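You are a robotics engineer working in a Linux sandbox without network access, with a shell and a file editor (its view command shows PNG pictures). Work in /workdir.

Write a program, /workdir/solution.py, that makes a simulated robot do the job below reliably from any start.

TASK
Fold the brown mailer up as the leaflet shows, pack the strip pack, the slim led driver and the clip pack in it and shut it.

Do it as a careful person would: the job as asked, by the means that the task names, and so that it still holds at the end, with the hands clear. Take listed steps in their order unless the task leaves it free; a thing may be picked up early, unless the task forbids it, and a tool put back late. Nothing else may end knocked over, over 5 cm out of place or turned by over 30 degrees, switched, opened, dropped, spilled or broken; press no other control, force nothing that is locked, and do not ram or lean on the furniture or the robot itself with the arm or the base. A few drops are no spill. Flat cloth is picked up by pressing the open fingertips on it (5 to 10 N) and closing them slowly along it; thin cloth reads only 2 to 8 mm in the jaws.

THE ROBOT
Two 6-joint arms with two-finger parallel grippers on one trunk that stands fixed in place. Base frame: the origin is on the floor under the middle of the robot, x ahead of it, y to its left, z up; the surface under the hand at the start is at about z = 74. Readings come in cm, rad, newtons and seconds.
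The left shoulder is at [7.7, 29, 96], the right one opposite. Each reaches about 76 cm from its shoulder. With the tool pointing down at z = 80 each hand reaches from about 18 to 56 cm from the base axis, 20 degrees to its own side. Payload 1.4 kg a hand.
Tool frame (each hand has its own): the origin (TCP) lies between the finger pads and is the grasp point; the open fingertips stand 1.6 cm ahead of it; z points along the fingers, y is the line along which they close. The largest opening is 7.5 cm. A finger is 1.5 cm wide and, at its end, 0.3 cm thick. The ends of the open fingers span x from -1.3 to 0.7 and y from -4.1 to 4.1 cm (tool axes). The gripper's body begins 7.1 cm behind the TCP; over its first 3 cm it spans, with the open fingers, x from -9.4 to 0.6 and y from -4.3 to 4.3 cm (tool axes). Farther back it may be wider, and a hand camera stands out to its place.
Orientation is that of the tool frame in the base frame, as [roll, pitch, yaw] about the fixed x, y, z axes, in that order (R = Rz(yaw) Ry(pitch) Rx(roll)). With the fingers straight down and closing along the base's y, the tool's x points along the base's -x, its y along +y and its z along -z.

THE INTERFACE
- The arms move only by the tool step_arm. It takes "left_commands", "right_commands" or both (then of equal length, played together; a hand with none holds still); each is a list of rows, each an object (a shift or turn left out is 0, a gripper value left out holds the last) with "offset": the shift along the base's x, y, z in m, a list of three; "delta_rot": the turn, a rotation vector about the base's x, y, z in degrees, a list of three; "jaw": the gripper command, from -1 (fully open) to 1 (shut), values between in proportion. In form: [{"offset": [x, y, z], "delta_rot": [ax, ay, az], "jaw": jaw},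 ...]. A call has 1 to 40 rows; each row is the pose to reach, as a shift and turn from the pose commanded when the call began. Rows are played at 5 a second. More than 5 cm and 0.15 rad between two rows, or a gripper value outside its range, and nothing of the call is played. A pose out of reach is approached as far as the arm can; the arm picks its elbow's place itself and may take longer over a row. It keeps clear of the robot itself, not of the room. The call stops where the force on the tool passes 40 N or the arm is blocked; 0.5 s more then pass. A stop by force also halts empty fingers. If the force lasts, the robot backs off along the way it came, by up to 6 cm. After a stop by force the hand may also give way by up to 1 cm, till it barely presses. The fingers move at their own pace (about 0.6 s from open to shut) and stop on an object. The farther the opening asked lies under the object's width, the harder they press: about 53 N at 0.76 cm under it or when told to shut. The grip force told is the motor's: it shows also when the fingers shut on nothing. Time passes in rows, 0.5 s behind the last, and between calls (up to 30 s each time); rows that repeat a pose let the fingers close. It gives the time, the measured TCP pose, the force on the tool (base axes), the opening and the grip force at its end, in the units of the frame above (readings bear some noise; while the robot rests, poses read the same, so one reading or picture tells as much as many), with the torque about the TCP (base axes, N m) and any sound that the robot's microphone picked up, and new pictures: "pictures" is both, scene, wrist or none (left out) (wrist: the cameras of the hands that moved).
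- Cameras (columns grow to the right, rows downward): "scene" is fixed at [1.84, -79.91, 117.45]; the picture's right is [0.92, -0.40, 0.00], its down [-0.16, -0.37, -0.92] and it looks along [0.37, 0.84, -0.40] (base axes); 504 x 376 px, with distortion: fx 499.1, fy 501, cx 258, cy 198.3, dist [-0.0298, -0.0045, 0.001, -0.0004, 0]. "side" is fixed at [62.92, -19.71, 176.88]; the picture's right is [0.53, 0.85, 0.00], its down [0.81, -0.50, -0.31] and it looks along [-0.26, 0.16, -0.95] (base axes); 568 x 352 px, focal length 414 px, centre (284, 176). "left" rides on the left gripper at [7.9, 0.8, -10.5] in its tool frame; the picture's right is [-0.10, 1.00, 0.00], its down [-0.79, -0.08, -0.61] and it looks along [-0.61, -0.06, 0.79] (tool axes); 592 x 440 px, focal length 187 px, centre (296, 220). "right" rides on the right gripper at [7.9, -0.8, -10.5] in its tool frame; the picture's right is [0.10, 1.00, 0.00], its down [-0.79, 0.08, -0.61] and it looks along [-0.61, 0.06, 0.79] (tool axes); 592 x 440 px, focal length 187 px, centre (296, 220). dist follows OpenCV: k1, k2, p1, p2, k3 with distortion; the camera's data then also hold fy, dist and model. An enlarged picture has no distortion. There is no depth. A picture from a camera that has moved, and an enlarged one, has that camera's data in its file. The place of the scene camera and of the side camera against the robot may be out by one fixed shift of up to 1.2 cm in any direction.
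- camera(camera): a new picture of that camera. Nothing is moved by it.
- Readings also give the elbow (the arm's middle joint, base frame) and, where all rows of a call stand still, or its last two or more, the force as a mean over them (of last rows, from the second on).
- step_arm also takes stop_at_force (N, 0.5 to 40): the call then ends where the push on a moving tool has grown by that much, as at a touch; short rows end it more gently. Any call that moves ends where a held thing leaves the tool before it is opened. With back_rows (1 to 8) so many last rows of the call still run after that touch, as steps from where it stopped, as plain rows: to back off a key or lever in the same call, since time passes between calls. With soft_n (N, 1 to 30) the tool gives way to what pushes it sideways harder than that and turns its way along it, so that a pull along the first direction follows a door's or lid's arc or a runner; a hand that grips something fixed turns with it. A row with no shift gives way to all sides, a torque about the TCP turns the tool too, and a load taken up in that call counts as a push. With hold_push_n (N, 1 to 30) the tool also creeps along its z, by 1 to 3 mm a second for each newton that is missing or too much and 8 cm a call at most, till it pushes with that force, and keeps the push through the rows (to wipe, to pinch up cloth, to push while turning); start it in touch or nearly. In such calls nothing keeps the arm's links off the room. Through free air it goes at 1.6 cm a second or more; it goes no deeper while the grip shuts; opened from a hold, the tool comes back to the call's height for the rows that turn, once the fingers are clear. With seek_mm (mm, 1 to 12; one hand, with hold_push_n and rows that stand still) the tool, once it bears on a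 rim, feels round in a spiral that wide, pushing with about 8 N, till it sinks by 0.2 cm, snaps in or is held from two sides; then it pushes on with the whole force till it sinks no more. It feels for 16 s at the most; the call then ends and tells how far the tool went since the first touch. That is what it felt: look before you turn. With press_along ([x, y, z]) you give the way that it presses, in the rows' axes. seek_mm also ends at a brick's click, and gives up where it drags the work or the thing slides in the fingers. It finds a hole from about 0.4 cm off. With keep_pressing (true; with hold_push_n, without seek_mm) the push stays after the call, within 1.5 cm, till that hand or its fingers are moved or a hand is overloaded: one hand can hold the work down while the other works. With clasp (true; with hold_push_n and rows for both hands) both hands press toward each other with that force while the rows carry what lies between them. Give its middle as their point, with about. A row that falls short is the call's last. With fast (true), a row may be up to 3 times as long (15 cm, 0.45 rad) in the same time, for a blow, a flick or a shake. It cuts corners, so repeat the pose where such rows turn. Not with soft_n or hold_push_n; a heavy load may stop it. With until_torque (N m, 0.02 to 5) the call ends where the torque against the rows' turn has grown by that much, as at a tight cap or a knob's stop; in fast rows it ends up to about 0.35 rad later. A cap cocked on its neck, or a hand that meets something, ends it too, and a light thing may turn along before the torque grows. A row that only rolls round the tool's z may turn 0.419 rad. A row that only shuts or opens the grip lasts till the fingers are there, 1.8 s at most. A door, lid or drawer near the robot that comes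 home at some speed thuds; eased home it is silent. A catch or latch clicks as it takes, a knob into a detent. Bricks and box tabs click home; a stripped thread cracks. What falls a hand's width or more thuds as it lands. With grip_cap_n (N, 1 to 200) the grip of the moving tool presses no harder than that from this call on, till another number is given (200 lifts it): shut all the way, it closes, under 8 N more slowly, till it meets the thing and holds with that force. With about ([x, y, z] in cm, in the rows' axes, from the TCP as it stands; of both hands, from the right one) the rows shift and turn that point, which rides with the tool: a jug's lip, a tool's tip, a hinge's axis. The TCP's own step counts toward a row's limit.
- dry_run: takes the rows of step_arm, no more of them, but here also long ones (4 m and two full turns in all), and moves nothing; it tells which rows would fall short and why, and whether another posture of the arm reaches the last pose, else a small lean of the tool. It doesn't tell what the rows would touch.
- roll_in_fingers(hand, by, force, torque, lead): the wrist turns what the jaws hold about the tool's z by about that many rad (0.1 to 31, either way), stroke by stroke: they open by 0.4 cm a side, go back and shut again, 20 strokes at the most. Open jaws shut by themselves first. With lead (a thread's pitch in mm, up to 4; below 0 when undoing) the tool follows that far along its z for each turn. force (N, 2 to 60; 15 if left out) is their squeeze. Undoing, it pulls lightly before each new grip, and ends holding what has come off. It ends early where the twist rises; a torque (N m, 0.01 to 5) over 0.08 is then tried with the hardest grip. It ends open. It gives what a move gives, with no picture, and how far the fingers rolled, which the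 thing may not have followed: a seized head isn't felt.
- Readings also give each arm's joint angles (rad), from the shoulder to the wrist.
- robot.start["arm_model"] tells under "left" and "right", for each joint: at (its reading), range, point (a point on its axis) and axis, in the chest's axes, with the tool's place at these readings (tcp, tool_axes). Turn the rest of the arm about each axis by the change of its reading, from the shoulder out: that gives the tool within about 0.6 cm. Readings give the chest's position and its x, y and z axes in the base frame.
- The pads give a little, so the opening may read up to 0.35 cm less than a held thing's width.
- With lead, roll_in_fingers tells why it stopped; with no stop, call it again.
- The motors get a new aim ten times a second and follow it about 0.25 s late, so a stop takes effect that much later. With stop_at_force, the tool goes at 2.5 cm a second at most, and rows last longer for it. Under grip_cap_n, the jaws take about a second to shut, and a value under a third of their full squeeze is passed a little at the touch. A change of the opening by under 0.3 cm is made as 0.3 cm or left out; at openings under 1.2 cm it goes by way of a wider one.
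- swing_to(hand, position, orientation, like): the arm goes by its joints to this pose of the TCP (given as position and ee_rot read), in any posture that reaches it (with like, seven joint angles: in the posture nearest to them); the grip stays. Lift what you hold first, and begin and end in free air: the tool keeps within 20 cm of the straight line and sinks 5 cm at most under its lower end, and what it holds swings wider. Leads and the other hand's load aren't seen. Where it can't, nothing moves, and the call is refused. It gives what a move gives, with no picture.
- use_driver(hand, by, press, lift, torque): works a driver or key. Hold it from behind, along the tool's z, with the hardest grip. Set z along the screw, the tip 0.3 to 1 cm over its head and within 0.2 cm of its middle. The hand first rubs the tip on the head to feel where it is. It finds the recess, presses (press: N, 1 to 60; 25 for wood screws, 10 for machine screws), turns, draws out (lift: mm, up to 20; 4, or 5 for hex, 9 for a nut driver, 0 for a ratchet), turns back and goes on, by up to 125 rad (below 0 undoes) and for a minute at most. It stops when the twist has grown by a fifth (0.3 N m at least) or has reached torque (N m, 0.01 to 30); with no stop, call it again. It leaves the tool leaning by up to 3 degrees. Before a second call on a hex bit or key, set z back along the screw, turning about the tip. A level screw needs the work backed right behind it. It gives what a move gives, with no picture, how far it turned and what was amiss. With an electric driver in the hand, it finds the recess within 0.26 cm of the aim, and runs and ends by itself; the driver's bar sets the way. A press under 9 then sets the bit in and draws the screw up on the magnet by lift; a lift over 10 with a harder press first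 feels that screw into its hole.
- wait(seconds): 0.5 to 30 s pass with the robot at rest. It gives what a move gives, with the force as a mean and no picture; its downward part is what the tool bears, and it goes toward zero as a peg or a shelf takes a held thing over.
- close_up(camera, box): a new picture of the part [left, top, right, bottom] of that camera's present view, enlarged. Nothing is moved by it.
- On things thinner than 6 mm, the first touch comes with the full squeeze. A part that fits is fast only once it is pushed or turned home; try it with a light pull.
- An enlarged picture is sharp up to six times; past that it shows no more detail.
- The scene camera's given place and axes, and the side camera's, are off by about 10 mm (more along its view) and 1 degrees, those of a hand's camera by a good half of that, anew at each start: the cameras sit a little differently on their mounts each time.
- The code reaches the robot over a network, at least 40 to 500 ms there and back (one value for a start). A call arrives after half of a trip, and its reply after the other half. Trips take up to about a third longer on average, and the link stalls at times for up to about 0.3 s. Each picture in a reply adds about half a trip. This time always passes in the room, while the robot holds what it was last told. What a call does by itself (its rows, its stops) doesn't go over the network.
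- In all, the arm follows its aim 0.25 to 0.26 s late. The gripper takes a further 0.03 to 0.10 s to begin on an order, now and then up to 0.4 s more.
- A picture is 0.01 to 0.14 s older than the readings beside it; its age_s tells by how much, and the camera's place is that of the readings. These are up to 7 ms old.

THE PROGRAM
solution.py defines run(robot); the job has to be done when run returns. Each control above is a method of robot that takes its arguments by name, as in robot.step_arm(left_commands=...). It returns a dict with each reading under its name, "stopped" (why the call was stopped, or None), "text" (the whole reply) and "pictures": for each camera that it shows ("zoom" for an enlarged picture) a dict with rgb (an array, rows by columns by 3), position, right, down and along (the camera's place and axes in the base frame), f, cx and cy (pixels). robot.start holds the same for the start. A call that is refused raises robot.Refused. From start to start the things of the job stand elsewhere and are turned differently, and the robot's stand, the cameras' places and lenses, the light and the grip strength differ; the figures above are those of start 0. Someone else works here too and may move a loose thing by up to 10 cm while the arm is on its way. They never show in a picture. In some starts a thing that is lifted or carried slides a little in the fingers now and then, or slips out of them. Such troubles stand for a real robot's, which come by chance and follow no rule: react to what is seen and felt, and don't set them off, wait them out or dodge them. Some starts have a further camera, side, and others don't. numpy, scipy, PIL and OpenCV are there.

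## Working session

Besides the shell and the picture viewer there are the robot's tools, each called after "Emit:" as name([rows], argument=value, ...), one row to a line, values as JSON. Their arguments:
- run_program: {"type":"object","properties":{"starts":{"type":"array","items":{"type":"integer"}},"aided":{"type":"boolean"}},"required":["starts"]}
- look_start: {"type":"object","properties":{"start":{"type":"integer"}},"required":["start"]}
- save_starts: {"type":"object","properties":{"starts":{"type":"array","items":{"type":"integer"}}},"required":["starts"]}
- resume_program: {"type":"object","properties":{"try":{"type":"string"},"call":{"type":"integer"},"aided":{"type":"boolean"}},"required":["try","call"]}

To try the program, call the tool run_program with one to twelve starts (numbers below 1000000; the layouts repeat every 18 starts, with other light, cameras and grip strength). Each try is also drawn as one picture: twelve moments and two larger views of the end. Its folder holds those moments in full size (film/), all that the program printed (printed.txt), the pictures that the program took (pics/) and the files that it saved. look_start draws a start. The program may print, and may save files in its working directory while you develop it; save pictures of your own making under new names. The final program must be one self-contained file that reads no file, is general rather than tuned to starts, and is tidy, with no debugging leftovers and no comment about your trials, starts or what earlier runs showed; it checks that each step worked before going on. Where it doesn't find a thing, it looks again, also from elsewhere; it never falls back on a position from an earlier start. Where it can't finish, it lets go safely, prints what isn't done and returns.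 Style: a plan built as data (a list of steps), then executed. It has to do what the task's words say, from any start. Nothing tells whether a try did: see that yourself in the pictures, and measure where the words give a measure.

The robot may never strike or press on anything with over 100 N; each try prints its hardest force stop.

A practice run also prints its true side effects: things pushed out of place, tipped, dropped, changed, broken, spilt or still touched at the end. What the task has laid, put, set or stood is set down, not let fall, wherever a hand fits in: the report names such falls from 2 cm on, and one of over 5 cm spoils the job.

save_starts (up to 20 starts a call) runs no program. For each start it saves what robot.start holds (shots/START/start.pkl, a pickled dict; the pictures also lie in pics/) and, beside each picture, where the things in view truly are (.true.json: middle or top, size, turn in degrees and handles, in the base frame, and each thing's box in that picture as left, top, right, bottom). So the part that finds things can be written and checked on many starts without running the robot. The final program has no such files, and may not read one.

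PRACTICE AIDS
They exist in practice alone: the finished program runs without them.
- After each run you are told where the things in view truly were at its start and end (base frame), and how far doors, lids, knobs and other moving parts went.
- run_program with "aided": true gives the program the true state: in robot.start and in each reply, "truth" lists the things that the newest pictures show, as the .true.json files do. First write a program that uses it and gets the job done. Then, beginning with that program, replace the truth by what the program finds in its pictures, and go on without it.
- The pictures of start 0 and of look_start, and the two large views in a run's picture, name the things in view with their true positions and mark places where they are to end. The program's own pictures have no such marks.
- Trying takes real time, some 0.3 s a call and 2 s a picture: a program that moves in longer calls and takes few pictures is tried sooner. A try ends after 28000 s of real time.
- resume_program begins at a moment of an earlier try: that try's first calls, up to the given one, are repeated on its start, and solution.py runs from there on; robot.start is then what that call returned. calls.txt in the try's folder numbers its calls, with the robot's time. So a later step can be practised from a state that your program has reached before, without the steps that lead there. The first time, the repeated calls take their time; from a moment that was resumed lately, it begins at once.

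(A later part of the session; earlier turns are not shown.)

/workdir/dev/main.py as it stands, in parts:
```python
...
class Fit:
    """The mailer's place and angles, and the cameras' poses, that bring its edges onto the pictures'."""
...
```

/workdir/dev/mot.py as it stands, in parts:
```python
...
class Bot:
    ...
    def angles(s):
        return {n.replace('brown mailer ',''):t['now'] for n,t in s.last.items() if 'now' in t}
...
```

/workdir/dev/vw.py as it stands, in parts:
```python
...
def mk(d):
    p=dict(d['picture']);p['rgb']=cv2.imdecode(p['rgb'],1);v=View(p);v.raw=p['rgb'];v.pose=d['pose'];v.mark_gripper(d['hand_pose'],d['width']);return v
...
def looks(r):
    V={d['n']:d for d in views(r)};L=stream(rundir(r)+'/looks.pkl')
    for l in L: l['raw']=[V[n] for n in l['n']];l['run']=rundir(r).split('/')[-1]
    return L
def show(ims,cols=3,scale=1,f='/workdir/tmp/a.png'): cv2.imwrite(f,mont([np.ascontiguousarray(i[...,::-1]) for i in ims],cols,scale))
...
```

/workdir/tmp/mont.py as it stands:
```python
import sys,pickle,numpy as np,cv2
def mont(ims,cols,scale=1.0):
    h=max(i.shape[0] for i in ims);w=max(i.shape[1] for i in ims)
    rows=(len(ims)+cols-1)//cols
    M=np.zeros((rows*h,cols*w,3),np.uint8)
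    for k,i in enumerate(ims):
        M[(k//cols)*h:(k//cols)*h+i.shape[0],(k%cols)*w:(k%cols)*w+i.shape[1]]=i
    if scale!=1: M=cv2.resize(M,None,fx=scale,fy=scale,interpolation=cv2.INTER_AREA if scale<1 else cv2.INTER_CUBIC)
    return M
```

```bash
cd /workdir && cat src/h_shut.py; cat build.py | head -80; cat dev/harness.py | head -150
```

```text
# -------------------------------------------------------------------------- shutting the lid

def hold_lid(job, hand):
    for _ in range(3):
        centre_box(job)
        grip = lid_grip(job.angles['back'])
        job.move(hand, [shifted(backed(grip, 10), [-8, 3, 2]), backed(grip, 10)], 5, step=3)
        job.move(hand, grip, step=1.5)
        if job.grip(hand, grip):
            return
        job.let_go(hand, 5, 10)
    raise Trouble('the lid could not be gripped')


def fold_tuck(job, hand):
    def sweep(tuck):
        return tuck_sweep(job.angles['back'], tuck)[0]

    def push(tuck, force):
        frame, way = tuck_sweep(job.angles['back'], tuck)
        return job.pushing(hand, frame, force * way)

    for _ in range(3):
        start = sweep(-20)
        job.move(hand, [shifted(start, [-2, 12, 3]), shifted(start, [0, 6, 3]), start], 0, step=3)
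        job.move(hand, [push(0, 5), push(15, 10), push(25, 13)], step=0.7, hold=2)
        job.move(hand, [push(45, 11), push(65, 9), push(85, 7), push(100, 5), push(112, 4)], step=0.8, hold=1)
        job.move(hand, [sweep(100), sweep(75), sweep(45), shifted(sweep(40), [-2, 9, 5])], step=1.5)
        job.move(hand, LOOKOUT, step=4)
        job.look({'back': (job.angles['back'], 2), 'tuck': (55, 25)})
        if job.angles['tuck'] > 40:
            return
    raise Trouble('the tuck flap did not fold')


def fold_wing(job, hand):
    """Rolls a wing right over onto the lid, and ends with both squeezed together."""
    def push(wing, gap):
        frame, width, way = wing_roller(job.angles['back'], wing, gap)
        force = 0.7 * crease_force(wing, 10.5, 4.5) * way
        return job.pushing(hand, frame, force * [wing <= 90, 1, 1]), width

    start = wing_roller(job.angles['back'], -18, 0.5)[0]
    job.move(hand, [shifted(start, [-2, 7, 5]), shifted(start, [0, 4, 2]), start], 0, step=3)
    for stages in ([(0, 0.6), (20, 0.6), (45, 0.6), (60, 0.6), (75, 0.6), (90, 0.6)],
                   [(105, 0.4), (120, 0.2), (135, 0.1), (150, 0), (168, 0)]):
        job.move(hand, *zip(*(push(*stage) for stage in stages)), step=0.8, hold=1)
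    require(job.grip(hand, wing_roller(job.angles['back'], 170, 0)[0], 0.35, 1.3), f'the {hand} wing did not fold')


def leave_wing(job, hand):
    way, widths, _ = zip(*(wing_roller(job.angles['back'], wing, gap) for wing, gap in (
        (165, 0.2), (150, 0.2), (125, 0.4), (100, 0.6), (70, 0.8))))
    job.move(hand, [*way, shifted(way[-1], [0, 5, 3])], [*widths, widths[-1]], step=1.5)
    job.angles[hand + ' wing'] = 97


def fold_wings(job, hand):
    """The hand begins while the other holds the lid; then its own grip holds the lid in turn."""
    fold_wing(job, hand)
    job.let_go(OTHER[hand], 4, 9)
    fold_wing(job, OTHER[hand])
    leave_wing(job, hand)
    leave_wing(job, OTHER[hand])
    job.move_both(dict.fromkeys(SIDE, LOOKOUT), step=4)
    job.look({'back': (90, 2), 'lid': (0, 3), 'tuck': (job.angles['tuck'], 5),
              'left wing': (97, 10), 'right wing': (97, 10)})


def shut_lid(job, hand):
    """The fingers cup lid and tuck flap and lead the flap in, while the other hand backs the box."""
    helper = OTHER[hand]
    job.move(helper, [shifted(backed(backstop(1.5), 9), [-6, 3, 8]), shifted(backed(backstop(1.5), 9), 2 * UP),
                      backstop(1.5), backstop(0.1)], 0)
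    start, width = lid_cup(0, 40, 0, 2)
    job.move(hand, [shifted(start, [-3, 8, 1]), shifted(start, [-1, 3, 1]), start], width, step=3)
    job.move(hand, *zip(*(lid_cup(*stage) for stage in (
        (2, 58, 0, 2), (15, 64, 0, 1.6), (28, 76, 0, 1.2), (40, 88, 2, 0.5)))), step=0.8, hold=1)
    lag = {hand: np.zeros(3), helper: np.zeros(3)}
    for stage in ((44, 99, 9, 0.2), (47, 108, 17, 0.4), (50, 115, 21, 0.6), (53, 115, 23, 0.6), (60, 115, 27, 0.6),
                  (66, 114, 30, 0.4)):
        cup, width = lid_cup(*stage[:3], 0)
        goals = {hand: shifted(cup, stage[3] * lean(0, stage[0])), helper: backstop(0)}
        job.move_both({name: shifted(goals[name], lag[name]) for name in SIDE}, {hand: width}, step=0.6, hold=1)
        for name in SIDE:
            lag[name] += 0.8 * (apply(goals[name], FINGER_END) - apply(job.at(name), FINGER_END))
            lag[name] = np.clip(lag[name], -1.2, 1.2)
    stages = ((70, 22, 5), (76, 8, 6.2), (83, 0, 7.4), (90, 0, 7.4), (96, 0, 7.4))
    job.move(hand, [shifted(lid_press(*stage), [-0.3, 0, -0.2]) for stage in stages],
             [stage[2] for stage in stages], step=0.5, hold=15)
    job.move(hand, shifted(lid_press(90, 0, 7.4), 6 * UP), step=1)
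    job.move(helper, [backstop(1.5), shifted(backed(backstop(1.5), 9), 4 * UP)])
    job.move_both(dict.fromkeys(SIDE, LOOKOUT), step=4)
    job.angles['tuck'] = 90
    job.look({'lid': ((91, 80, 68, 55, 40, 20, 0), 4)})
    require(job.angles['lid'] > 87, 'the lid did not stay shut')


"""python3 build.py [final] [KEY=value ...]: joins src/*.py into solution.py (with the dev harness unless final)"""
import glob,sys
src=''.join(open(f).read() for f in sorted(glob.glob('/workdir/src/*.py')))
open('/workdir/dev/main.py','w').write(src)
if 'final' in sys.argv: open('/workdir/solution.py','w').write(src)
elif 'only' not in sys.argv:
    opts=dict(a.split('=',1) for a in sys.argv[1:] if '=' in a)
    open('/workdir/solution.py','w').write(src+'\n\nOPT=%r\n'%opts+open('/workdir/dev/harness.py').read())
# ---- development harness: logging, truth, resume, data set
import builtins, os, pickle, sys, time, traceback, zlib


def log(*a):
    with open('log.txt', 'a') as f: builtins.print(*a, file=f)


def fmt(a, n=1): return '[' + ' '.join('%.*f' % (n, x) for x in np.ravel(a)) + ']'


def short(n): return n.replace('left ', 'L').replace('right ', 'R').replace('front ear', 'fe').replace('back ear', 'be')


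def panel_name(n):
    return n[13:].replace('wall top', 'top').replace(' wall', '').replace('lid wing', 'wing').replace(' flap', '')


class H:
    n = 0; truth = {}; fresh = {}; gauge = np.eye(4); title = ''; shown = {}; looks = 0; views = []; box = None


def true_place():
    T = H.fresh
    m = H.truth.get('brown mailer')
    ref = {'front wall': (-5.9, 0), 'back wall': (5.9, 0), 'left outer wall': (0, 9.84), 'right outer wall': (0, -9.84)}
    A, Q = [], []
    if 'brown mailer' in T: A.append((0, 0)); Q.append(m['centre'][:2])
    for k, p in ref.items():
        if 'brown mailer ' + k in T: A.append(p); Q.append(T['brown mailer ' + k]['pivot'][:2])
    if m is None or not A or (len(A) < 2 and 'brown mailer' not in T): return H.box
    A = np.array(A) @ [1, 1j]; Q = np.array(Q) @ [1, 1j]
    z = np.sum((Q - Q.mean()) * np.conj(A - A.mean())) + (20 if 'brown mailer' in T else 0) * np.exp(1j * np.radians(m['yaw'] + 90))
    a = np.angle(z); c = Q.mean() - A.mean() * np.exp(1j * a)
    if m['tilt'] > 3 and 'brown mailer back wall' in T:
        c = np.array(T['brown mailer back wall']['pivot'][:2]) @ [1, 1j] - 5.9 * np.exp(1j * a)
    H.box = flat(c.real, c.imag, np.degrees(a))
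    return H.box


def true_angles():
    A = {panel_name(k): t['now'] for k, t in H.truth.items() if k.startswith('brown mailer ') and 'now' in t}
    if 'brown mailer' in H.truth: A['base'] = H.truth['brown mailer']['tilt']
    return A


def xyz(P): return [P[0, 3], P[1, 3], yaw_of(P)]


def note(reply):
    if 'truth' in reply:
        H.fresh = {t['name']: t for t in reply['truth']}
        H.truth.update(H.fresh)


def where():
    s = [f for f in traceback.extract_stack() if f.name not in (
        'where', 'h_travel', 'h_look', 'move', 'move_both', 'run', '<module>', 'h_run') and 'solution' in f.filename or 'main.py' in f.filename and f.name not in ('move', 'move_both')]
    if not s: return 'x'
    return '/'.join('%s:%d' % (f.name, f.lineno) for f in s[-2:]) if s[-1].name in ('grip', 'let_go', 'settle', 'release', 'bend', 'skim') else '%s:%d' % (s[-1].name, s[-1].lineno)


_call, _travel, _look, _view = Job.call, Job.travel, Job.look, Job.view


def h_call(job, control, **k):
    H.n += 1
    reply = _call(job, control, **k)
    note(reply)
    if control == 'camera': H.picture = reply['pictures'][k['camera']]
    odd = [l for l in reply['text'].split('\n') if l.strip() and not l.startswith(('clock', 'left_', 'right_', 'chest', 'left joints', 'right joints', 'stops so far'))]
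    if odd and control not in ('camera', 'close_up'): log('   !! #%d' % H.n, control, str(odd)[:330])
    return reply


def changes():
    out = []
    A = true_angles()
    for k, v in A.items():
        if abs(v - H.shown.get(k, 0)) >= float(OPT.get("fine", 1.5)): out.append('%s=%.0f' % (short(k), v)); H.shown[k] = v
    for k in THINGS:
        if k in H.truth:
            t = H.truth[k]; p = np.r_[t['centre'], t['yaw'], t['tilt']]
            if k not in H.shown or np.abs((p - H.shown[k]) / [1, 1, 1, 10, 10]).max() > .25: out.append('%s%s' % (k[:2], fmt(p))); H.shown[k] = p
    return ' '.join(out)


def h_travel(job, ways, widths=None, **k):
    try:
        return _travel(job, ways, widths, **k)
    finally:
        out = ['#%d %.0fs' % (H.n, job.reading['clock']), where()]
        for hand in ways:
            p = apply(job.at(hand), FINGER_END)
            F = job.place[:3, :3].T @ job.reading.get(hand + '_mean force', job.reading[hand + '_force']) * [1, SIDE[hand], 1]
            out += [hand[0].upper() + fmt(p), 'lag' + fmt(p - apply(job.aim(hand), FINGER_END)), 'F' + fmt(F, 0), 'w%.2f' % job.width(hand) + ('g%.0f' % job.reading[hand + '_grasp_force'] if job.width(hand) > 1.4 and job.reading[hand + '_grasp_force'] > 1 else '')]
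        if H.truth and true_place() is not None:
            e = xyz(inverse(job.place) @ H.gauge @ H.box)
            if np.abs(np.array(e) / [1, 1, 5]).max() > .25: out.append('box' + fmt(e))
            out.append(changes())
        log(*out)


def h_view(job, hand):
    view = _view(job, hand)
    p = dict(H.picture); p['rgb'] = cv2.imencode('.png', np.ascontiguousarray(p['rgb']))[1]
    H.views.append(dict(hand=hand, picture=p, pose=view.pose, hand_pose=job.true(hand), width=job.width(hand), read=job.read(hand),
                        truth=dict(H.truth), fresh=list(H.fresh), gauge=H.gauge, where=where(), n=H.n, title=H.title))
    with open('views.pkl', 'ab') as f: pickle.dump(H.views[-1], f)
    return view


def h_look(job, *a, **k):
    H.views = []; before = (job.place.copy(), dict(job.angles)); t0 = time.process_time(); spot = where()
    try:
        return _look(job, *a, **k)
    finally:
        doubts = (a[0] if a else k.get('doubts')) or {}
        out = ['  LOOK', spot, '%.1fs' % (time.process_time() - t0)]
        if H.truth and true_place() is not None:
            P, A = H.gauge @ H.box, true_angles()
            e = xyz(inverse(job.place) @ P)
            out += ['err' + fmt(e, 2)] + ['%s %.0f/%.0f' % (short(n), job.angles[n], A.get(n, np.nan)) for n in doubts]
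            with open('looks.pkl', 'ab') as f: pickle.dump(dict(where=spot, title=H.title, n=[v['n'] for v in H.views], before=before, args=(a, k), place=P, angles=A, got=(job.place, dict(job.angles))), f)
            if not OPT.get('fix'):
                if np.abs(np.array(e) / [1, 1, 6]).max() > .55 or any(n in A and abs(job.angles[n] - A[n]) > (4 if n in ('back', 'base', 'front') else 14) for n in doubts): out.append('NOTE')
            else:
                if np.abs(np.array(e) / [1, 1, 6]).max() > .45: out.append('FIXED place'); job.place = P
                for n, (_, doubt) in doubts.items():
                    if n in A and abs(job.angles[n] - A[n]) > (3 if n in ('back', 'base', 'front') else 6): out.append('FIXED ' + short(n)); job.angles[n] = A[n]
        else:
            out += [fmt(xyz(job.place))] + ['%s %.0f' % (short(n), job.angles[n]) for n in doubts]
        log(*out, getattr(job, 'quality', ''))


Job.call, Job.travel, Job.look, Job.view = h_call, h_travel, h_look, h_view


def probe(job, hand):
    v = job.view(hand); A = {**job.angles, **true_angles()}
    f = Fit([v], H.gauge @ true_place(), A, dict.fromkeys(PANELS, 0.01), 0.001, (1., .04))
    T = job.from_room(hand, f.cameras[0] @ inverse(job.arms[hand].mount)); R = job.at(hand)
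    log('   probe', hand, 'tip seen-read', fmt(apply(T, FINGER_END) - apply(R, FINGER_END), 2), 'rot', fmt(np.degrees(rotation_vector(T[:3, :3] @ R[:3, :3].T))), f.matches, round(f.support, 2))


Job.probe = probe


def state_key(r): return np.array([r['clock'], *r['left_position'], *r['right_position']])
```

```bash
cd /workdir && cat dev/vw.py; sed -n 150,230p dev/harness.py; for d in runs/098_start*; do echo $d; grep -E "raise_side|skim:" $d/log.txt | tail -8 | cut -c1-230; done | head -60
```

```text
"""offline views: load(run) -> list of dicts with 'view'; looks(run)"""
import sys,pickle,glob;sys.path.insert(0,'/workdir/dev');sys.path.insert(0,'/workdir/tmp')
import numpy as np,cv2
from main import *
from mont import mont
def stream(f):
    out=[]
    try:
        with open(f,'rb') as h:
            while True: out.append(pickle.load(h))
    except (EOFError,FileNotFoundError): return out
def rundir(r): return sorted(glob.glob('/workdir/runs/%03d_*'%r))[0] if isinstance(r,int) else r
def mk(d):
    p=dict(d['picture']);p['rgb']=cv2.imdecode(p['rgb'],1);v=View(p);v.raw=p['rgb'];v.pose=d['pose'];v.mark_gripper(d['hand_pose'],d['width']);return v
def views(r): return stream(rundir(r)+'/views.pkl')
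def looks(r):
    V={d['n']:d for d in views(r)};L=stream(rundir(r)+'/looks.pkl')
    for l in L: l['raw']=[V[n] for n in l['n']];l['run']=rundir(r).split('/')[-1]
    return L
def show(ims,cols=3,scale=1,f='/workdir/tmp/a.png'): cv2.imwrite(f,mont([np.ascontiguousarray(i[...,::-1]) for i in ims],cols,scale))
def thing_truth(d,n):
    t=d['truth'][n];return d['gauge']@flat(*t['centre'][:2],t['yaw'],t['centre'][2]-THINGS[n][0][2]/2)


def save(job, number):
    job.call('wait', seconds=.5)
    state = {k: v for k, v in job.__dict__.items() if k not in ('robot', 'reading', 'arms')}
    arms = {h: (a.given_mount, a.errors) for h, a in job.arms.items()}
    hs = {k: getattr(H, k) for k in ('n', 'truth', 'gauge', 'shown', 'box')}
    pickle.dump((number, PLAN[number][0] if number < len(PLAN) else '', state, arms, hs), open('/workdir/states2/%s.pkl' % '_'.join(map(str, state_key(job.reading))), 'wb'))
    log('=== call %d, %.0f s: %s' % (H.n, job.reading['clock'], PLAN[number][0] if number < len(PLAN) else 'END'))


def restore(robot):
    job = Job.__new__(Job); job.robot, job.reading = robot, robot.start
    num = lambda f: np.array([float(a) for a in f[:-4].split('_')])
    f = min(os.listdir('/workdir/states2'), key=lambda f: np.abs(num(f) - state_key(robot.start)).sum())
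    if 'state' in OPT: f = [g for g in os.listdir('/workdir/states2') if g.startswith(OPT['state'])][0]
    number, title, state, arms, hs = pickle.load(open('/workdir/states2/' + f, 'rb'))
    log('resumed', f, 'off', fmt(num(f) - state_key(robot.start), 2))
    job.__dict__.update(state); job.arms = {}
    for k, v in DEFAULTS().items(): job.__dict__.setdefault(k, v)
    for h, (m, e) in arms.items(): job.arms[h] = Arm(h, m); job.arms[h].set_errors(e)
    for k, v in hs.items(): setattr(H, k, v)
    titles = [p[0] for p in PLAN]
    return job, titles.index(OPT['at'].replace('_', ' ')) if 'at' in OPT else titles.index(title) if title in titles else number


def DEFAULTS(): return dict(packed=set(), first_hand='left')


def run(robot):
    os.makedirs('/workdir/states2', exist_ok=True)
    if robot.start['clock'] > 0: job, first = restore(robot)
    else: job, first = Job(robot), 0
    note(robot.start)
    if 'do' in OPT:
        job.aims = {h: job.read(h) for h in SIDE}
        return exec(open('/workdir/tmp/%s.py' % OPT['do']).read(), globals(), {'job': job})
    for number in range(first, len(PLAN) + 1):
        if number > first: save(job, number)
        if number == len(PLAN): break
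        H.title, step, *arguments = PLAN[number]
        if H.title.replace(' ', '_') == OPT.get('until'): break
        try:
            step(job, *arguments)
        except (Trouble, robot.Refused) as trouble:
            log('STOPPED', H.title, repr(trouble)); print('STOPPED', H.title, repr(trouble)); break
        except Exception:
            log('CRASH', traceback.format_exc()); print('CRASH', traceback.format_exc()[-600:]); break
        if number == 0:
            for h, a in job.arms.items(): log(h, 'foot', fmt(a.errors[:3]), fmt(np.degrees(a.errors[3:6])), 'joints', fmt(np.degrees(a.errors[6:12])), 'mount', fmt(a.errors[12:15], 2), fmt(np.degrees(a.errors[15:])))
            if H.truth and true_place() is not None:
                H.gauge = job.place @ inverse(H.box); log('gauge', fmt(xyz(inverse(H.box) @ job.place), 2), 'blank', fmt(xyz(H.box)))
    if H.truth: log('final', {short(k): round(v) for k, v in true_angles().items()})
runs/098_start48
#203 415s raise_side:1296 L[0.1 9.6 3.6] lag[-0.3 0.2 -0.4] F[0 -0 -3] w0.23 R[-2.5 27.1 6.0] lag[-0.0 0.1 -0.0] F[0 -0 2] w0.00 
#204 419s skim:754 R[-2.3 22.3 0.8] lag[0.2 0.3 -0.4] F[-2 1 2] w0.00 box[-0.1 0.6 -0.1] Lbe=90 Lfe=90
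#205 421s raise_side:1298 L[0.3 10.1 1.1] lag[-0.2 0.7 -0.1] F[0 3 3] w0.23 R[-1.2 21.1 3.1] lag[0.2 0.3 -0.3] F[-1 3 -3] w0.00 box[0.4 0.9 1.1] Router=10 Lbe=92 Rtop=9 Lfe=92 Rinner=8
#206 423s raise_side:1299 R[-1.1 18.0 8.3] lag[0.2 0.2 -0.1] F[1 1 -4] w0.00 box[0.4 0.8 1.3] Router=36
#238 476s raise_side:1296 R[-1.4 9.6 5.5] lag[-0.2 0.1 -0.3] F[-0 -1 -2] w0.87 L[-2.6 27.1 6.0] lag[-0.1 0.1 0.0] F[-1 -1 1] w0.00 box[-0.3 -0.2 -0.1] 
#239 480s skim:754 L[-2.4 22.4 0.9] lag[0.1 0.4 -0.3] F[0 1 2] w0.00 box[-0.3 -0.9 -0.2] Louter=2 base=2
#240 482s raise_side:1298 R[-1.3 10.2 3.1] lag[-0.2 0.7 0.1] F[1 3 4] w0.87 L[-1.3 21.1 3.3] lag[0.0 0.3 -0.2] F[0 3 -2] w0.00 box[0.1 -1.1 -1.4] Ltop=10 Louter=10 Linner=9
#241 484s raise_side:1299 L[-1.2 17.9 8.2] lag[0.1 0.1 -0.2] F[2 3 -2] w0.00 box[0.1 -0.9 -1.1] Louter=36
runs/098_start50
#183 311s skim:754 L[-8.6 5.4 2.4] lag[-0.3 0.2 -0.3] F[-2 1 1] w5.01 
#249 440s raise_side:1296 L[0.3 9.6 3.7] lag[-0.2 0.2 -0.3] F[1 -0 -4] w0.22 R[-2.6 27.0 5.8] lag[-0.1 -0.0 -0.2] F[-3 -1 2] w0.00 box[-0.3 0.1 -0.5] 
#250 444s skim:754 R[-2.3 22.3 0.8] lag[0.2 0.3 -0.4] F[-2 1 2] w0.00 box[-0.2 0.7 -0.6] Router=2
#251 445s raise_side:1298 L[0.5 10.0 1.3] lag[0.1 0.6 0.1] F[1 2 2] w0.21 R[-1.3 20.8 3.1] lag[-0.0 0.0 -0.4] F[0 3 -2] w0.00 box[0.4 1.2 -0.1] Lfe=96 Router=11 Lbe=96 Rtop=9 Rinner=8 front=54
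#252 447s raise_side:1299 R[-1.3 17.8 8.1] lag[0.1 -0.0 -0.3] F[1 1 -2] w0.00 box[0.3 1.1 -0.2] Router=35
runs/098_start53
#203 333s raise_side:1296 L[0.0 9.5 3.6] lag[-0.4 0.2 -0.4] F[0 -0 -3] w0.22 R[-2.4 27.0 5.9] lag[0.1 -0.0 -0.1] F[-2 -1 1] w0.00 
#204 337s skim:754 R[-2.2 22.3 0.9] lag[0.3 0.3 -0.3] F[1 2 2] w0.00 box[-0.0 0.7 0.1] Router=2
#205 338s raise_side:1298 L[0.1 10.0 1.1] lag[-0.3 0.7 -0.1] F[-1 3 4] w0.23 R[-1.0 21.0 3.2] lag[0.3 0.2 -0.3] F[-1 4 -2] w0.00 box[0.3 1.1 1.5] Router=10 Rtop=10 Rinner=9 Lfe=92 Lbe=92
#206 340s raise_side:1299 R[-1.0 18.0 8.2] lag[0.3 0.2 -0.3] F[0 1 -4] w0.00 box[0.4 0.8 1.3] Router=36
#237 377s raise_side:1296 R[-1.1 9.5 5.4] lag[-0.0 0.0 -0.4] F[1 -0 -2] w0.86 L[-2.7 27.1 5.8] lag[-0.2 0.1 -0.2] F[-2 -1 1] w0.00 box[-0.3 -0.0 -0.4] 
#238 382s skim:754 L[-2.5 22.5 0.8] lag[0.0 0.5 -0.4] F[-1 3 2] w0.00 box[-0.3 -0.7 -0.4] Louter=2 base=2
#239 383s raise_side:1298 R[-0.9 10.2 3.1] lag[0.1 0.7 0.1] F[-1 6 4] w0.86 L[-1.3 21.3 3.0] lag[-0.0 0.5 -0.5] F[-0 3 -1] w0.00 box[0.3 -0.9 -1.3] Linner=9 Ltop=10 Louter=9 base=0
#240 384s raise_side:1299 L[-1.4 18.1 8.1] lag[-0.0 0.3 -0.4] F[3 2 -2] w0.00 box[0.1 -0.7 -1.1] Louter=35
runs/098_start54
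#188 357s raise_side:1296 L[0.2 9.6 3.6] lag[-0.2 0.2 -0.4] F[-0 -0 -4] w0.22 R[-2.6 26.9 6.0] lag[-0.1 -0.1 -0.0] F[-0 -1 1] w0.00 box[-0.3 0.2 -0.5] 
#189 361s skim:754 R[-2.3 22.3 0.9] lag[0.2 0.3 -0.3] F[-0 2 2] w0.00 box[-0.1 0.8 -0.0] Router=2
#190 362s raise_side:1298 L[0.4 10.0 1.2] lag[-0.0 0.7 0.0] F[-1 4 3] w0.22 R[-1.3 21.0 3.1] lag[0.0 0.2 -0.4] F[-0 3 -2] w0.00 box[0.3 1.0 0.6] Router=10 Rtop=9 Rinner=8 Lbe=93
#191 364s raise_side:1299 R[-1.3 17.9 8.2] lag[0.1 0.1 -0.3] F[2 1 -3] w0.00 box[0.3 0.9 0.9] Router=36
#222 411s raise_side:1296 R[-1.1 9.5 5.5] lag[-0.1 0.0 -0.3] F[2 -2 -3] w0.86 L[-2.6 27.2 5.9] lag[-0.1 0.2 -0.1] F[-3 -1 1] w0.00 box[-0.3 -0.0 -0.0] 
#223 415s skim:754 L[-2.4 22.4 0.8] lag[0.1 0.4 -0.4] F[0 3 3] w0.00 box[-0.3 -0.7 -0.6] Louter=2 base=2
#224 417s raise_side:1298 R[-1.0 10.1 3.1] lag[0.1 0.5 0.1] F[1 4 5] w0.86 L[-1.2 21.2 3.1] lag[0.1 0.3 -0.4] F[0 3 -2] w0.00 box[0.2 -0.8 -0.9] Louter=10 Ltop=10 Linner=9 base=0
#225 418s raise_side:1299 L[-1.4 18.1 8.2] lag[-0.1 0.3 -0.3] F[2 1 -3] w0.00 box[0.0 -0.5 -0.8] Louter=36
runs/098_start55
#232 473s raise_side:1296 L[0.1 9.6 3.7] lag[-0.2 0.3 -0.3] F[-1 0 -3] w0.23 R[-2.3 26.8 5.9] lag[0.2 -0.2 -0.1] F[-2 -0 1] w0.00 box[-0.3 0.2 -0.5] 
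#233 477s skim:754 R[-2.3 22.3 0.8] lag[0.2 0.3 -0.4] F[-1 2 1] w0.00 box[-0.2 0.8 -0.5] Router=2
#234 479s raise_side:1298 L[0.4 10.0 1.2] lag[0.0 0.6 0.0] F[1 4 3] w0.23 R[-1.4 21.0 3.1] lag[-0.1 0.2 -0.4] F[0 5 -3] w0.00 box[0.2 1.0 0.0] Lfe=93 Router=10 Lbe=93 Rtop=10 Rinner=9
#235 481s raise_side:1299 R[-1.4 17.7 8.2] lag[-0.1 -0.1 -0.3] F[4 2 -2] w0.00 box[0.0 0.6 0.0] Router=37
#266 532s raise_side:1296 R[-1.3 9.5 5.5] lag[-0.2 -0.1 -0.3] F[0 1 -4] w0.86 L[-2.6 26.8 5.9] lag[-0.1 -0.2 -0.1] F[-3 -2 0] w0.00 box[-0.3 -0.2 -0.7] 
#267 537s skim:754 L[-2.4 22.5 0.8] lag[0.1 0.5 -0.4] F[-1 2 1] w0.00 box[-0.3 -0.8 -1.0] Louter=2 base=2
#268 539s raise_side:1298 R[-1.1 10.1 3.0] lag[0.1 0.5 0.0] F[-2 5 2] w0.86 L[-1.3 21.1 3.1] lag[-0.0 0.2 -0.3] F[2 4 -3] w0.00 box[0.2 -0.9 -1.3] Linner=9 Ltop=10 Louter=11
#269 540s raise_side:1299 L[-1.5 18.0 8.2] lag[-0.2 0.2 -0.3] F[1 1 -2] w0.00 box[0.1 -0.7 -1.3] Louter=37 base=0
runs/098_start56
#193 346s raise_side:1296 L[0.2 9.6 3.5] lag[-0.2 0.2 -0.5] F[2 -1 -2] w0.22 R[-2.7 26.9 5.8] lag[-0.2 -0.1 -0.2] F[-3 -1 2] w0.00 
#194 350s skim:754 R[-2.4 22.4 0.7] lag[0.1 0.4 -0.5] F[-2 2 2] w0.00 box[-0.1 0.8 -0.1] Router=2
#195 351s raise_side:1298 L[0.4 10.0 1.1] lag[-0.1 0.7 -0.1] F[-3 6 8] w0.22 R[-1.1 21.1 3.0] lag[0.2 0.3 -0.5] F[-0 3 -3] w0.00 box[0.4 1.0 1.1] Router=9 Rtop=10 Rinner=9 Lbe=93
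#196 353s raise_side:1299 R[-1.2 17.9 8.1] lag[0.1 0.1 -0.3] F[2 2 -3] w0.00 box[0.4 0.9 1.0] Router=36
#227 396s raise_side:1296 R[-1.4 9.4 5.5] lag[-0.2 -0.0 -0.3] F[1 0 -2] w0.85 L[-2.8 27.1 5.7] lag[-0.3 0.1 -0.3] F[-2 -2 1] w0.00 
#228 400s skim:754 L[-2.5 22.4 0.8] lag[0.0 0.4 -0.4] F[-1 2 3] w0.00 box[-0.1 -0.4 -0.4] Louter=2
#229 402s raise_side:1298 R[-1.3 10.0 3.0] lag[-0.1 0.6 -0.0] F[-0 3 4] w0.85 L[-1.3 21.1 2.9] lag[-0.0 0.3 -0.6] F[0 3 -3] w0.00 box[0.3 -0.8 -1.3] Linner=9 Ltop=10 Louter=10
#230 404s raise_side:1299 L[-1.4 18.1 8.1] lag[-0.0 0.3 -0.3] F[1 2 -3] w0.00 box[0.3 -0.5 -0.9] Louter=36
runs/098_start57
#213 357s raise_side:1296 L[0.3 9.4 3.5] lag[-0.3 0.1 -0.5] F[1 1 -2] w0.22 R[-2.7 26.9 6.0] lag[-0.2 -0.1 -0.0] F[-1 -0 1] w0.00 
#214 361s skim:754 R[-2.5 22.4 0.8] lag[0.0 0.4 -0.4] F[-0 3 1] w0.00 box[0.1 0.6 -0.1] Router=2
#215 362s raise_side:1298 L[0.3 10.0 1.1] lag[-0.2 0.7 -0.1] F[-2 6 4] w0.24 R[-1.3 21.1 3.1] lag[0.0 0.3 -0.4] F[1 4 -3] w0.00 box[0.4 0.9 0.9] Lfe=92 Lbe=92 Router=9 Rtop=10 Rinner=10
#216 364s raise_side:1299 R[-1.4 17.8 8.2] lag[-0.1 -0.0 -0.3] F[0 0 -3] w0.00 box[0.3 0.6 0.4] Router=38 Rtop=9 Rinner=8
#247 405s raise_side:1296 R[-1.3 9.6 5.7] lag[-0.5 -0.2 -0.1] F[1 0 -3] w0.86 L[-2.6 27.0 5.8] lag[-0.1 0.0 -0.2] F[-0 -2 2] w0.00 
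#248 409s skim:754 L[-2.6 22.2 0.8] lag[-0.1 0.2 -0.4] F[-1 2 2] w0.00 box[-0.1 -0.5 -0.4] 
#249 410s raise_side:1298 R[-1.1 10.1 3.2] lag[-0.3 0.3 0.2] F[1 2 0] w0.86 L[-1.5 21.0 2.9] lag[-0.2 0.2 -0.6] F[-2 1 -2] w0.00 box[0.5 -1.0 -1.3] Louter=12 Ltop=8 Linner=7
#250 412s raise_side:1299 L[-1.5 18.0 8.0] lag[-0.2 0.2 -0.4] F[1 2 -3] w0.00 box[0.5 -0.9 -1.4] Louter=34
```

```bash
cd /workdir && cat src/c_vision.py | sed -n 1,215p
```

```text
# ----------------------------------------------------------------------------------- seeing

CARD_HUE = 0.24
FINGER_CORNER = (0.42, 0.16, 1.6)  # the corner of a fingertip that the hand's camera sees foremost


class View:
    """A picture of a hand's camera, with its colours balanced on the grey gripper."""

    def __init__(self, picture):
        left, _, right = np.linalg.svd(np.stack([picture['right'], picture['down'], picture['along']], 1))
        self.pose = pose(picture['position'], left @ right)
        self.focus, self.centre = picture['f'], np.array([picture['cx'], picture['cy']]) - 0.5
        rgb = picture['rgb'].astype(np.float32)
        column = int(self.centre[0])
        grey = rgb[-35:, column - 25:column + 25].mean((0, 1))
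        self.rgb = rgb * (grey.mean() / grey)
        self.light = self.rgb.mean(2)
        self.warmth = self.rgb[..., 0] - self.rgb[..., 2]
        self.hue = self.warmth / (self.light + 8)
        self.gripper = np.zeros_like(self.light)

    def pixels(self, points, camera=None):
        seen = apply(inverse(self.pose if camera is None else camera), points)
        return self.focus * seen[..., :2] / np.maximum(seen[..., 2:], 0.5) + self.centre

    def on_level(self, pixels, height):
        rays = np.c_[(pixels - self.centre) / self.focus, np.ones(len(pixels))] @ self.pose[:3, :3].T
        return self.pose[:3, 3] + rays * ((height - self.pose[2, 3]) / np.minimum(rays[:, 2:], -0.05))

    def mark_gripper(self, hand_pose, width):
        """Notes which pixels the hand itself covers."""
        parts = [[(x, y, z) for x in (-9.6, 0.9) for y in (-4.7, 4.7) for z in (-6.2, -13)]]
        for sign in (-1, 1):
            parts.append([(x, sign * (width / 2 + y), z) for x, thick, z in (
                (-0.6, 0.4, 1.8), (0.8, 0.4, 1.8), (-9.6, 2.7, -5), (0.8, 2.7, -5), (0.8, 2.7, -6.6))
                for y in (-0.1, thick)])
        for part in parts:
            corners = self.pixels(apply(hand_pose, part)).round().astype(np.int32)
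            cv2.fillConvexPoly(self.gripper, cv2.convexHull(corners), 1)


def sample(image, pixels):
    """An image's values at a table of pixel positions; not a number outside of it."""
    pixels = pixels.astype(np.float32)
    return cv2.remap(image, pixels[..., 0], pixels[..., 1], cv2.INTER_LINEAR, borderValue=np.nan)


def draw_blank():
    """A map of the flat blank at 10 cells a cm: the number of the panel, or -1."""
    chart = np.full((700, 700), -1, np.int32)
    for number, (*_, outline) in enumerate(PANELS.values()):
        cv2.fillPoly(chart, [(outline[:, ::-1] * 10 + 350).round().astype(np.int32)], number)
    return chart


def trace_outlines():
    """Points half a cm apart round each panel: the panel's number, the point, the way out."""
    rows = []
    for number, (*_, outline) in enumerate(PANELS.values()):
        sense = np.sign(cv2.contourArea(outline.astype(np.float32), True))
        for start, end in zip(outline, np.roll(outline, -1, 0)):
            count, along = round(2 * np.linalg.norm(end - start)), unit(end - start)
            rows += [[number, *(start + (end - start) * (k + 0.5) / count), 0, sense * along[1], -sense * along[0], 0]
                     for k in range(count)]
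    rows = np.array(rows)
    return rows[:, 0].astype(int), rows[:, 1:4], rows[:, 4:]


BLANK = draw_blank()
EDGE_PANEL, EDGE_POINT, EDGE_OUT = trace_outlines()
# For each crease, the edge points that turn with it.
TURNS_WITH = {name: EDGE_PANEL == number for number, name in enumerate(PANELS)}
for _name in reversed(PANELS):
    if PANELS[_name][0]:
        TURNS_WITH[PANELS[_name][0]] = TURNS_WITH[PANELS[_name][0]] | TURNS_WITH[_name]


def panel_at(points):
    cells = np.clip(np.round(points[..., :2] * 10 + 350), 0, 699).astype(int)
    return BLANK[cells[..., 0], cells[..., 1]]


def first_hit(frames, eye, points):
    """Where the rays from the eye first meet a panel, as a share of the way to their points."""
    start = np.einsum('pij,pi->pj', frames[:, :3, :3], eye - frames[:, :3, 3])[:, None]
    rays = (points - eye) @ frames[:, :3, :3]
    share = -start[..., 2] / np.where(np.abs(rays[..., 2]) < 1e-6, 1e-6, rays[..., 2])
    hit = (share > 0) & (panel_at(start + share[..., None] * rays) == np.arange(len(frames))[:, None])
    return np.where(hit, share, np.inf).min(0)


class Contour:
    """The edges of the mailer that a camera should see against the room."""

    def __init__(self, view, camera, frames):
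        eye, axes = camera[:3, 3], frames[EDGE_PANEL, :3, :3]
        points = np.einsum('nij,nj->ni', axes, EDGE_POINT) + frames[EDGE_PANEL, :3, 3]
        out, normal = np.einsum('nij,nj->ni', axes, EDGE_OUT), axes[..., 2]
        distance = np.linalg.norm(eye - points, axis=1)
        facing = np.sum((eye - points) * normal, 1) / distance
        across = np.cross(points - eye, np.cross(normal, out))
        across *= (np.sign(np.sum(across * out, 1)) / np.linalg.norm(across, axis=1))[:, None]
        seen = (np.abs(facing) > 0.15) & (apply(inverse(camera), points)[:, 2] > 2)
        seen &= first_hit(frames, eye, points - 0.2 * out) > 0.99
        for gap in (0.3, 0.7):
            seen &= np.isinf(first_hit(frames, eye, points + gap * across))
        points = points + CARD / 2 * np.sign(facing)[:, None] * normal
        pixels = view.pixels(points, camera)
        seen &= sample(view.gripper, pixels[None])[0] == 0
        self.index, self.points, self.pixels = np.nonzero(seen)[0], points[seen], pixels[seen]
        along = view.pixels(self.points + 0.01 * np.cross(normal, out)[seen], camera) - self.pixels
        self.normals = along[:, ::-1] * [1, -1] / np.linalg.norm(along, axis=1, keepdims=True)
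        outward = view.pixels(self.points + 0.01 * across[seen], camera) - self.pixels
        self.normals *= np.sign(np.sum(outward * self.normals, 1))[:, None]
        # How many pixels an edge moves outward for each cm that its point moves.
        slope = -np.sum(self.normals * (self.pixels - view.centre), 1)
        depth = apply(inverse(camera), self.points)[:, 2:]
        self.gradient = np.c_[view.focus * self.normals, slope] / depth @ camera[:3, :3].T

    def turning(self, point, axis):
        return np.sum(self.gradient * np.cross(axis, self.points - point), 1)

    def search(self, view, reach):
        """How far outward the card ends in the picture at each point; not a number where it doesn't."""
        steps = np.arange(-np.ceil(reach.max()) - 3, np.ceil(reach.max()) + 3.1, 0.5)
        line = self.pixels[:, None] + steps[:, None] * self.normals[:, None]
        warmth, light, hue, gripper = (sample(image, line) for image in (view.warmth, view.light, view.hue, view.gripper))
        inner, outer, steps = np.s_[:, :-12], np.s_[:, 12:], steps[6:-6]
        fits = (hue[inner] > CARD_HUE) & (hue[outer] < hue[inner] - 0.17) & (light[outer] > 0.4 * light[inner])
        fits &= (gripper[outer] == 0) & (np.abs(steps) <= reach[:, None])
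        drop = np.nan_to_num(warmth[:, 4:-8] - warmth[:, 8:-4])
        best = np.clip((fits * drop * np.exp(-0.5 * (steps / reach[:, None]) ** 2)).argmax(1), 1, len(steps) - 2)
        before, peak, after = (drop[np.arange(len(best)), best + k] for k in (-1, 0, 1))
        fine = np.clip(0.5 * (before - after) / np.minimum(before - 2 * peak + after, -1e-6), -0.5, 0.5)
        return np.where(fits[np.arange(len(best)), best] & (peak > 7), steps[best] + fine / 2, np.nan)


class Fit:
    """The mailer's place and angles, and the cameras' poses, that bring its edges onto the pictures'."""

    def __init__(self, views, place, angles, doubts, shift, camera_doubt=(0.1, 0.004)):
        self.views, self.start = views, (place, angles)
        self.spread = np.r_[shift, shift, 3 * shift, [doubts.get(name, 0.3 if name == 'base' else 1) for name in PANELS],
                            np.tile(np.repeat(camera_doubt, 3), len(views))]
        self.set_state(np.zeros(len(self.spread)))
        for narrowing in (1, 1, 0.6, 0.4, 0.25, 0.15, 0.08, 0.04, 0):
            self.improve(narrowing)

    def set_state(self, state):
        self.state = state
        self.place = self.start[0] @ flat(*state[:3], 0)
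        self.angles = {name: self.start[1][name] + change for name, change in zip(PANELS, state[3:])}
        self.cameras = [view.pose @ twist(six) for view, six in zip(self.views, state[3 + len(PANELS):].reshape(-1, 6))]

    def improve(self, narrowing):
        frames = np.array([self.place @ panel(name, self.angles) for name in PANELS])
        slopes, misses, reaches, self.contours = [np.zeros((0, len(self.state)))], [[]], [[]], []
        for number, (view, camera) in enumerate(zip(self.views, self.cameras)):
            contour = Contour(view, camera, frames)
            if not len(contour.index):
                continue
            slope = np.zeros((len(contour.index), len(self.state)))
            slope[:, :2] = contour.gradient @ self.start[0][:3, :2]
            slope[:, 2] = contour.turning(self.place[:3, 3], np.radians(UP))
            for column, (name, (_, point, axis, _)), frame in zip(slope.T[3:], PANELS.items(), frames):
                column[:] = TURNS_WITH[name][contour.index] * contour.turning(
                    apply(frame, point), np.radians(frame[:3, :3] @ axis))
            first = 3 + len(PANELS) + 6 * number
            slope[:, first:first + 3] = -contour.gradient @ camera[:3, :3]
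            slope[:, first + 3:first + 6] = -np.transpose([contour.turning(camera[:3, 3], axis) for axis in camera[:3, :3].T])
            reach = np.clip(2.5 * narrowing * np.linalg.norm(slope * self.spread, axis=1), 3, 45)
            contour.miss = contour.search(view, reach)
            found = np.isfinite(contour.miss)
            slopes.append(slope[found]), misses.append(contour.miss[found]), reaches.append(reach[found])
            self.contours.append(contour)
        slope, miss, reach = np.concatenate(slopes), np.concatenate(misses), np.concatenate(reaches)
        change = np.zeros(len(self.state))
        for _ in range(4):
            weight = 1 / (1 + (5 * (miss - slope @ change) / reach) ** 2) / (reach / 3) ** 2
            self.information = slope.T @ (slope * weight[:, None]) + np.diag(self.spread ** -2)
            change = np.linalg.solve(self.information, slope.T @ (weight * miss) - self.state / self.spread ** 2)
        self.set_state(self.state + change)
        self.matches = int(np.sum(np.abs(miss - slope @ change) < 1.2))
        self.support = self.matches / max(1, sum(len(contour.index) for contour in self.contours))


def fit_mailer(views, place, angles, doubts, shift):
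    """The best fit from all the guesses at the angles, and from farther afield if the mailer has been moved."""
    spread = {name: doubt for name, (_, doubt) in doubts.items()}
    starts = [{**angles, **dict(zip(doubts, guesses))}
              for guesses in product(*(np.atleast_1d(guess) for guess, _ in doubts.values()))]
    fit = max((Fit(views, place, start, spread, shift) for start in starts), key=lambda fit: fit.support)
    if fit.support < 0.45:
        afield = max((Fit(views, place @ flat(u, v, yaw, 0), fit.start[1], spread, 2) for u, v, yaw in product(
            (-7, 0, 7), (-7, 0, 7), (-12, 0, 12))), key=lambda fit: fit.matches * fit.support)
        fit = afield if afield.support > 0.6 and afield.matches > 1.5 * fit.matches else fit
    return fit.place, {**angles, **{name: fit.angles[name] for name in doubts}}


def find_blank(views):
    """The rough place of the flat blank, and how well it matches."""
    grid = np.stack(np.meshgrid(np.arange(-20, 100.0), np.arange(-70, 70.0), [TABLE], indexing='ij'), -1)[:, :, 0]
    chart = 0
    for view in views:
        pixels = view.pixels(grid)
        known = (sample(view.gripper, pixels) == 0) & (apply(inverse(view.pose), grid)[..., 2] > 2)
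        chart = chart + known * np.where(sample(view.hue, pixels) > CARD_HUE, 1, -1).astype(np.float32)
    cells = np.stack(np.meshgrid(np.arange(-36, 37), np.arange(-36, 37), [0], indexing='ij'), -1)[:, :, 0]
    best = (-np.inf,)
    for yaw in range(-180, 180, 3):
        shape = (panel_at(apply(flat(0, 0, -yaw), cells)) >= 0).astype(np.float32)
        template = 2 * shape - cv2.dilate(shape, np.ones((9, 9)))
        _, score, _, (column, row) = cv2.minMaxLoc(cv2.matchTemplate(chart, template, cv2.TM_CCORR))
        best = max(best, (score / np.abs(template).sum() / len(views), *grid[row + 36, column + 36, :2], yaw))
```

```bash
cd /workdir && python3 build.py only && cat > tmp/t40.py <<'E'
import sys;sys.path.insert(0,'/workdir/dev')
from vw import *
for r in sorted(glob.glob('/workdir/runs/09[78]_*')):
    for l in looks(r):
        d=(l['args'][0] or [{}])[0] or {}
        if l['title'].startswith('lock') and any('outer' in k for k in d):
            hand=[k for k in d if 'outer' in k][0].split()[0]
            V=[mk(x) for x in l['raw']]
            P,A=l['before']
            out=[]
            for o in (36,2):
                for f in (88,54):
                    F=Fit(V,P,{**A,hand+' outer':o,'front':f},{hand+' outer':5,'front':3},1.0)
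                    out.append('%d/%d:%.2f(%d) %.0f %.0f'%(o,f,F.support,F.matches,F.angles[hand+' outer'],F.angles['front']))
            print(l['run'],hand,'true %.0f %.0f'%(l['angles'][hand+' outer'],l['angles']['front']),' | '.join(out))
E
python3 tmp/t40.py
```

```text
097_start43 right true 38 88 36/88:0.74(301) 37 88 | 36/54:0.69(270) 37 57 | 2/88:0.63(299) 2 88 | 2/54:0.56(256) 2 57
097_start43 left true 37 87 36/88:0.68(250) 36 87 | 36/54:0.64(206) 37 58 | 2/88:0.55(245) 2 87 | 2/54:0.47(190) 2 57
097_start44 right true 36 89 36/88:0.74(323) 36 89 | 36/54:0.69(283) 36 55 | 2/88:0.61(302) 2 89 | 2/54:0.56(268) 2 55
097_start44 left true 37 89 36/88:0.73(266) 37 88 | 36/54:0.70(230) 37 55 | 2/88:0.59(251) -0 88 | 2/54:0.51(195) -7 55
097_start45 right true 36 88 36/88:0.80(323) 35 89 | 36/54:0.72(268) 36 56 | 2/88:0.63(294) 2 89 | 2/54:0.56(249) 2 56
097_start45 left true 37 88 36/88:0.68(224) 37 88 | 36/54:0.60(174) 38 60 | 2/88:0.51(208) 2 88 | 2/54:0.43(156) 2 59
097_start46 right true 37 89 36/88:0.79(313) 37 89 | 36/54:0.71(260) 37 54 | 2/88:0.65(296) 2 89 | 2/54:0.57(245) 2 54
097_start46 left true 37 89 36/88:0.67(231) 37 89 | 36/54:0.62(174) 37 59 | 2/88:0.51(209) 3 89 | 2/54:0.44(159) 2 58
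097_start47 right true 36 89 36/88:0.85(335) 36 89 | 36/54:0.73(276) 37 55 | 2/88:0.70(321) 2 89 | 2/54:0.60(266) 2 54
097_start47 left true 37 89 36/88:0.71(266) 36 89 | 36/54:0.68(202) 37 56 | 2/88:0.55(238) 2 89 | 2/54:0.48(178) 2 55
097_start49 right true 38 89 36/88:0.72(327) 37 89 | 36/54:0.69(282) 38 53 | 2/88:0.63(316) 2 89 | 2/54:0.53(253) 2 52
097_start49 left true 36 89 36/88:0.74(274) 36 89 | 36/54:0.70(217) 37 54 | 2/88:0.59(253) 2 88 | 2/54:0.52(197) 2 54
097_start51 right true 36 89 36/88:0.74(272) 36 91 | 36/54:0.68(246) 37 61 | 2/88:0.60(264) 2 91 | 2/54:0.56(245) 2 61
097_start51 left true 37 89 36/88:0.66(241) 37 88 | 36/54:0.62(179) 37 56 | 2/88:0.53(233) 2 88 | 2/54:0.47(170) 2 56
097_start52 right true 34 89 36/88:0.78(339) 34 89 | 36/54:0.74(302) 35 54 | 2/88:0.65(327) 3 89 | 2/54:0.61(290) 2 54
097_start52 left true 36 89 36/88:0.71(263) 36 88 | 36/54:0.67(206) 37 55 | 2/88:0.56(243) 2 88 | 2/54:0.50(186) 2 55
098_start48 right true 36 89 36/88:0.71(293) 36 88 | 36/54:0.67(262) 37 56 | 2/88:0.58(272) 2 88 | 2/54:0.54(242) 2 55
098_start48 left true 37 88 36/88:0.69(248) 36 88 | 36/54:0.62(194) 36 58 | 2/88:0.55(241) 2 88 | 2/54:0.46(179) 2 58
098_start50 right true 35 53 36/88:0.49(218) 36 89 | 36/54:0.52(213) 36 53 | 2/88:0.39(194) 2 89 | 2/54:0.42(201) 2 53
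098_start53 right true 36 89 36/88:0.79(321) 37 89 | 36/54:0.72(276) 37 55 | 2/88:0.67(312) 2 89 | 2/54:0.56(257) 2 55
098_start53 left true 36 89 36/88:0.65(240) 35 87 | 36/54:0.64(194) 36 58 | 2/88:0.51(225) 2 87 | 2/54:0.47(178) 2 58
098_start54 right true 36 88 36/88:0.76(341) 36 89 | 36/54:0.70(293) 37 54 | 2/88:0.64(330) 2 89 | 2/54:0.58(277) 2 54
098_start54 left true 36 88 36/88:0.70(273) 36 88 | 36/54:0.69(229) 37 55 | 2/88:0.56(256) 2 88 | 2/54:0.55(239) 0 54
098_start55 right true 38 90 36/88:0.79(292) 38 90 | 36/54:0.72(247) 38 58 | 2/88:0.63(276) 2 90 | 2/54:0.57(240) 2 58
098_start55 left true 38 90 36/88:0.66(229) 37 89 | 36/54:0.58(163) 37 58 | 2/88:0.48(203) 2 88 | 2/54:0.41(148) 2 57
098_start56 right true 36 90 36/88:0.77(359) 36 90 | 36/54:0.71(302) 36 52 | 2/88:0.65(334) 2 90 | 2/54:0.58(280) 2 52
098_start56 left true 36 90 36/88:0.71(271) 36 88 | 36/54:0.62(202) 36 52 | 2/88:0.57(246) 3 88 | 2/54:0.47(183) 2 52
098_start57 right true 38 89 36/88:0.77(336) 37 90 | 36/54:0.74(304) 38 56 | 2/88:0.65(326) 2 89 | 2/54:0.62(293) 2 55
098_start57 left true 35 89 36/88:0.69(277) 35 88 | 36/54:0.68(250) 35 52 | 2/88:0.56(253) 3 88 | 2/54:0.53(227) 2 51
098_start58 right true 37 88 36/88:0.78(319) 37 88 | 36/54:0.69(269) 37 58 | 2/88:0.65(310) 2 88 | 2/54:0.60(278) 2 58
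098_start58 left true 37 88 36/88:0.66(240) 38 88 | 36/54:0.64(193) 38 58 | 2/88:0.53(230) 2 87 | 2/54:0.47(179) 2 58
```

```bash
cd /workdir && cat > tmp/t41.py <<'E'
import sys;sys.path.insert(0,'/workdir/dev')
from vw import *
ims=[]
for r in ['/workdir/runs/098_start50','/workdir/runs/098_start54']:
    for l in looks(r):
        d=(l['args'][0] or [{}])[0] or {}
        if l['title'].startswith('lock the r') and any('outer' in k for k in d):
            hand=[k for k in d if 'outer' in k][0].split()[0]
            V=[mk(x) for x in l['raw']]
            P,A=l['before']
            F=Fit(V,P,{**A,hand+' outer':36,'front':l['angles']['front']},{hand+' outer':5,'front':3},1.0)
            for v,c in zip(V,F.contours):
                im=v.raw.copy()
                for p,m in zip(c.pixels,c.miss):
                    cv2.circle(im,tuple(int(x) for x in p.round()),1,(0,255,0) if abs(m)<1.2 else (255,0,0),-1)
                ims.append(im)
show(ims,2)
E
python3 tmp/t41.py
```

```text
(no output)
```

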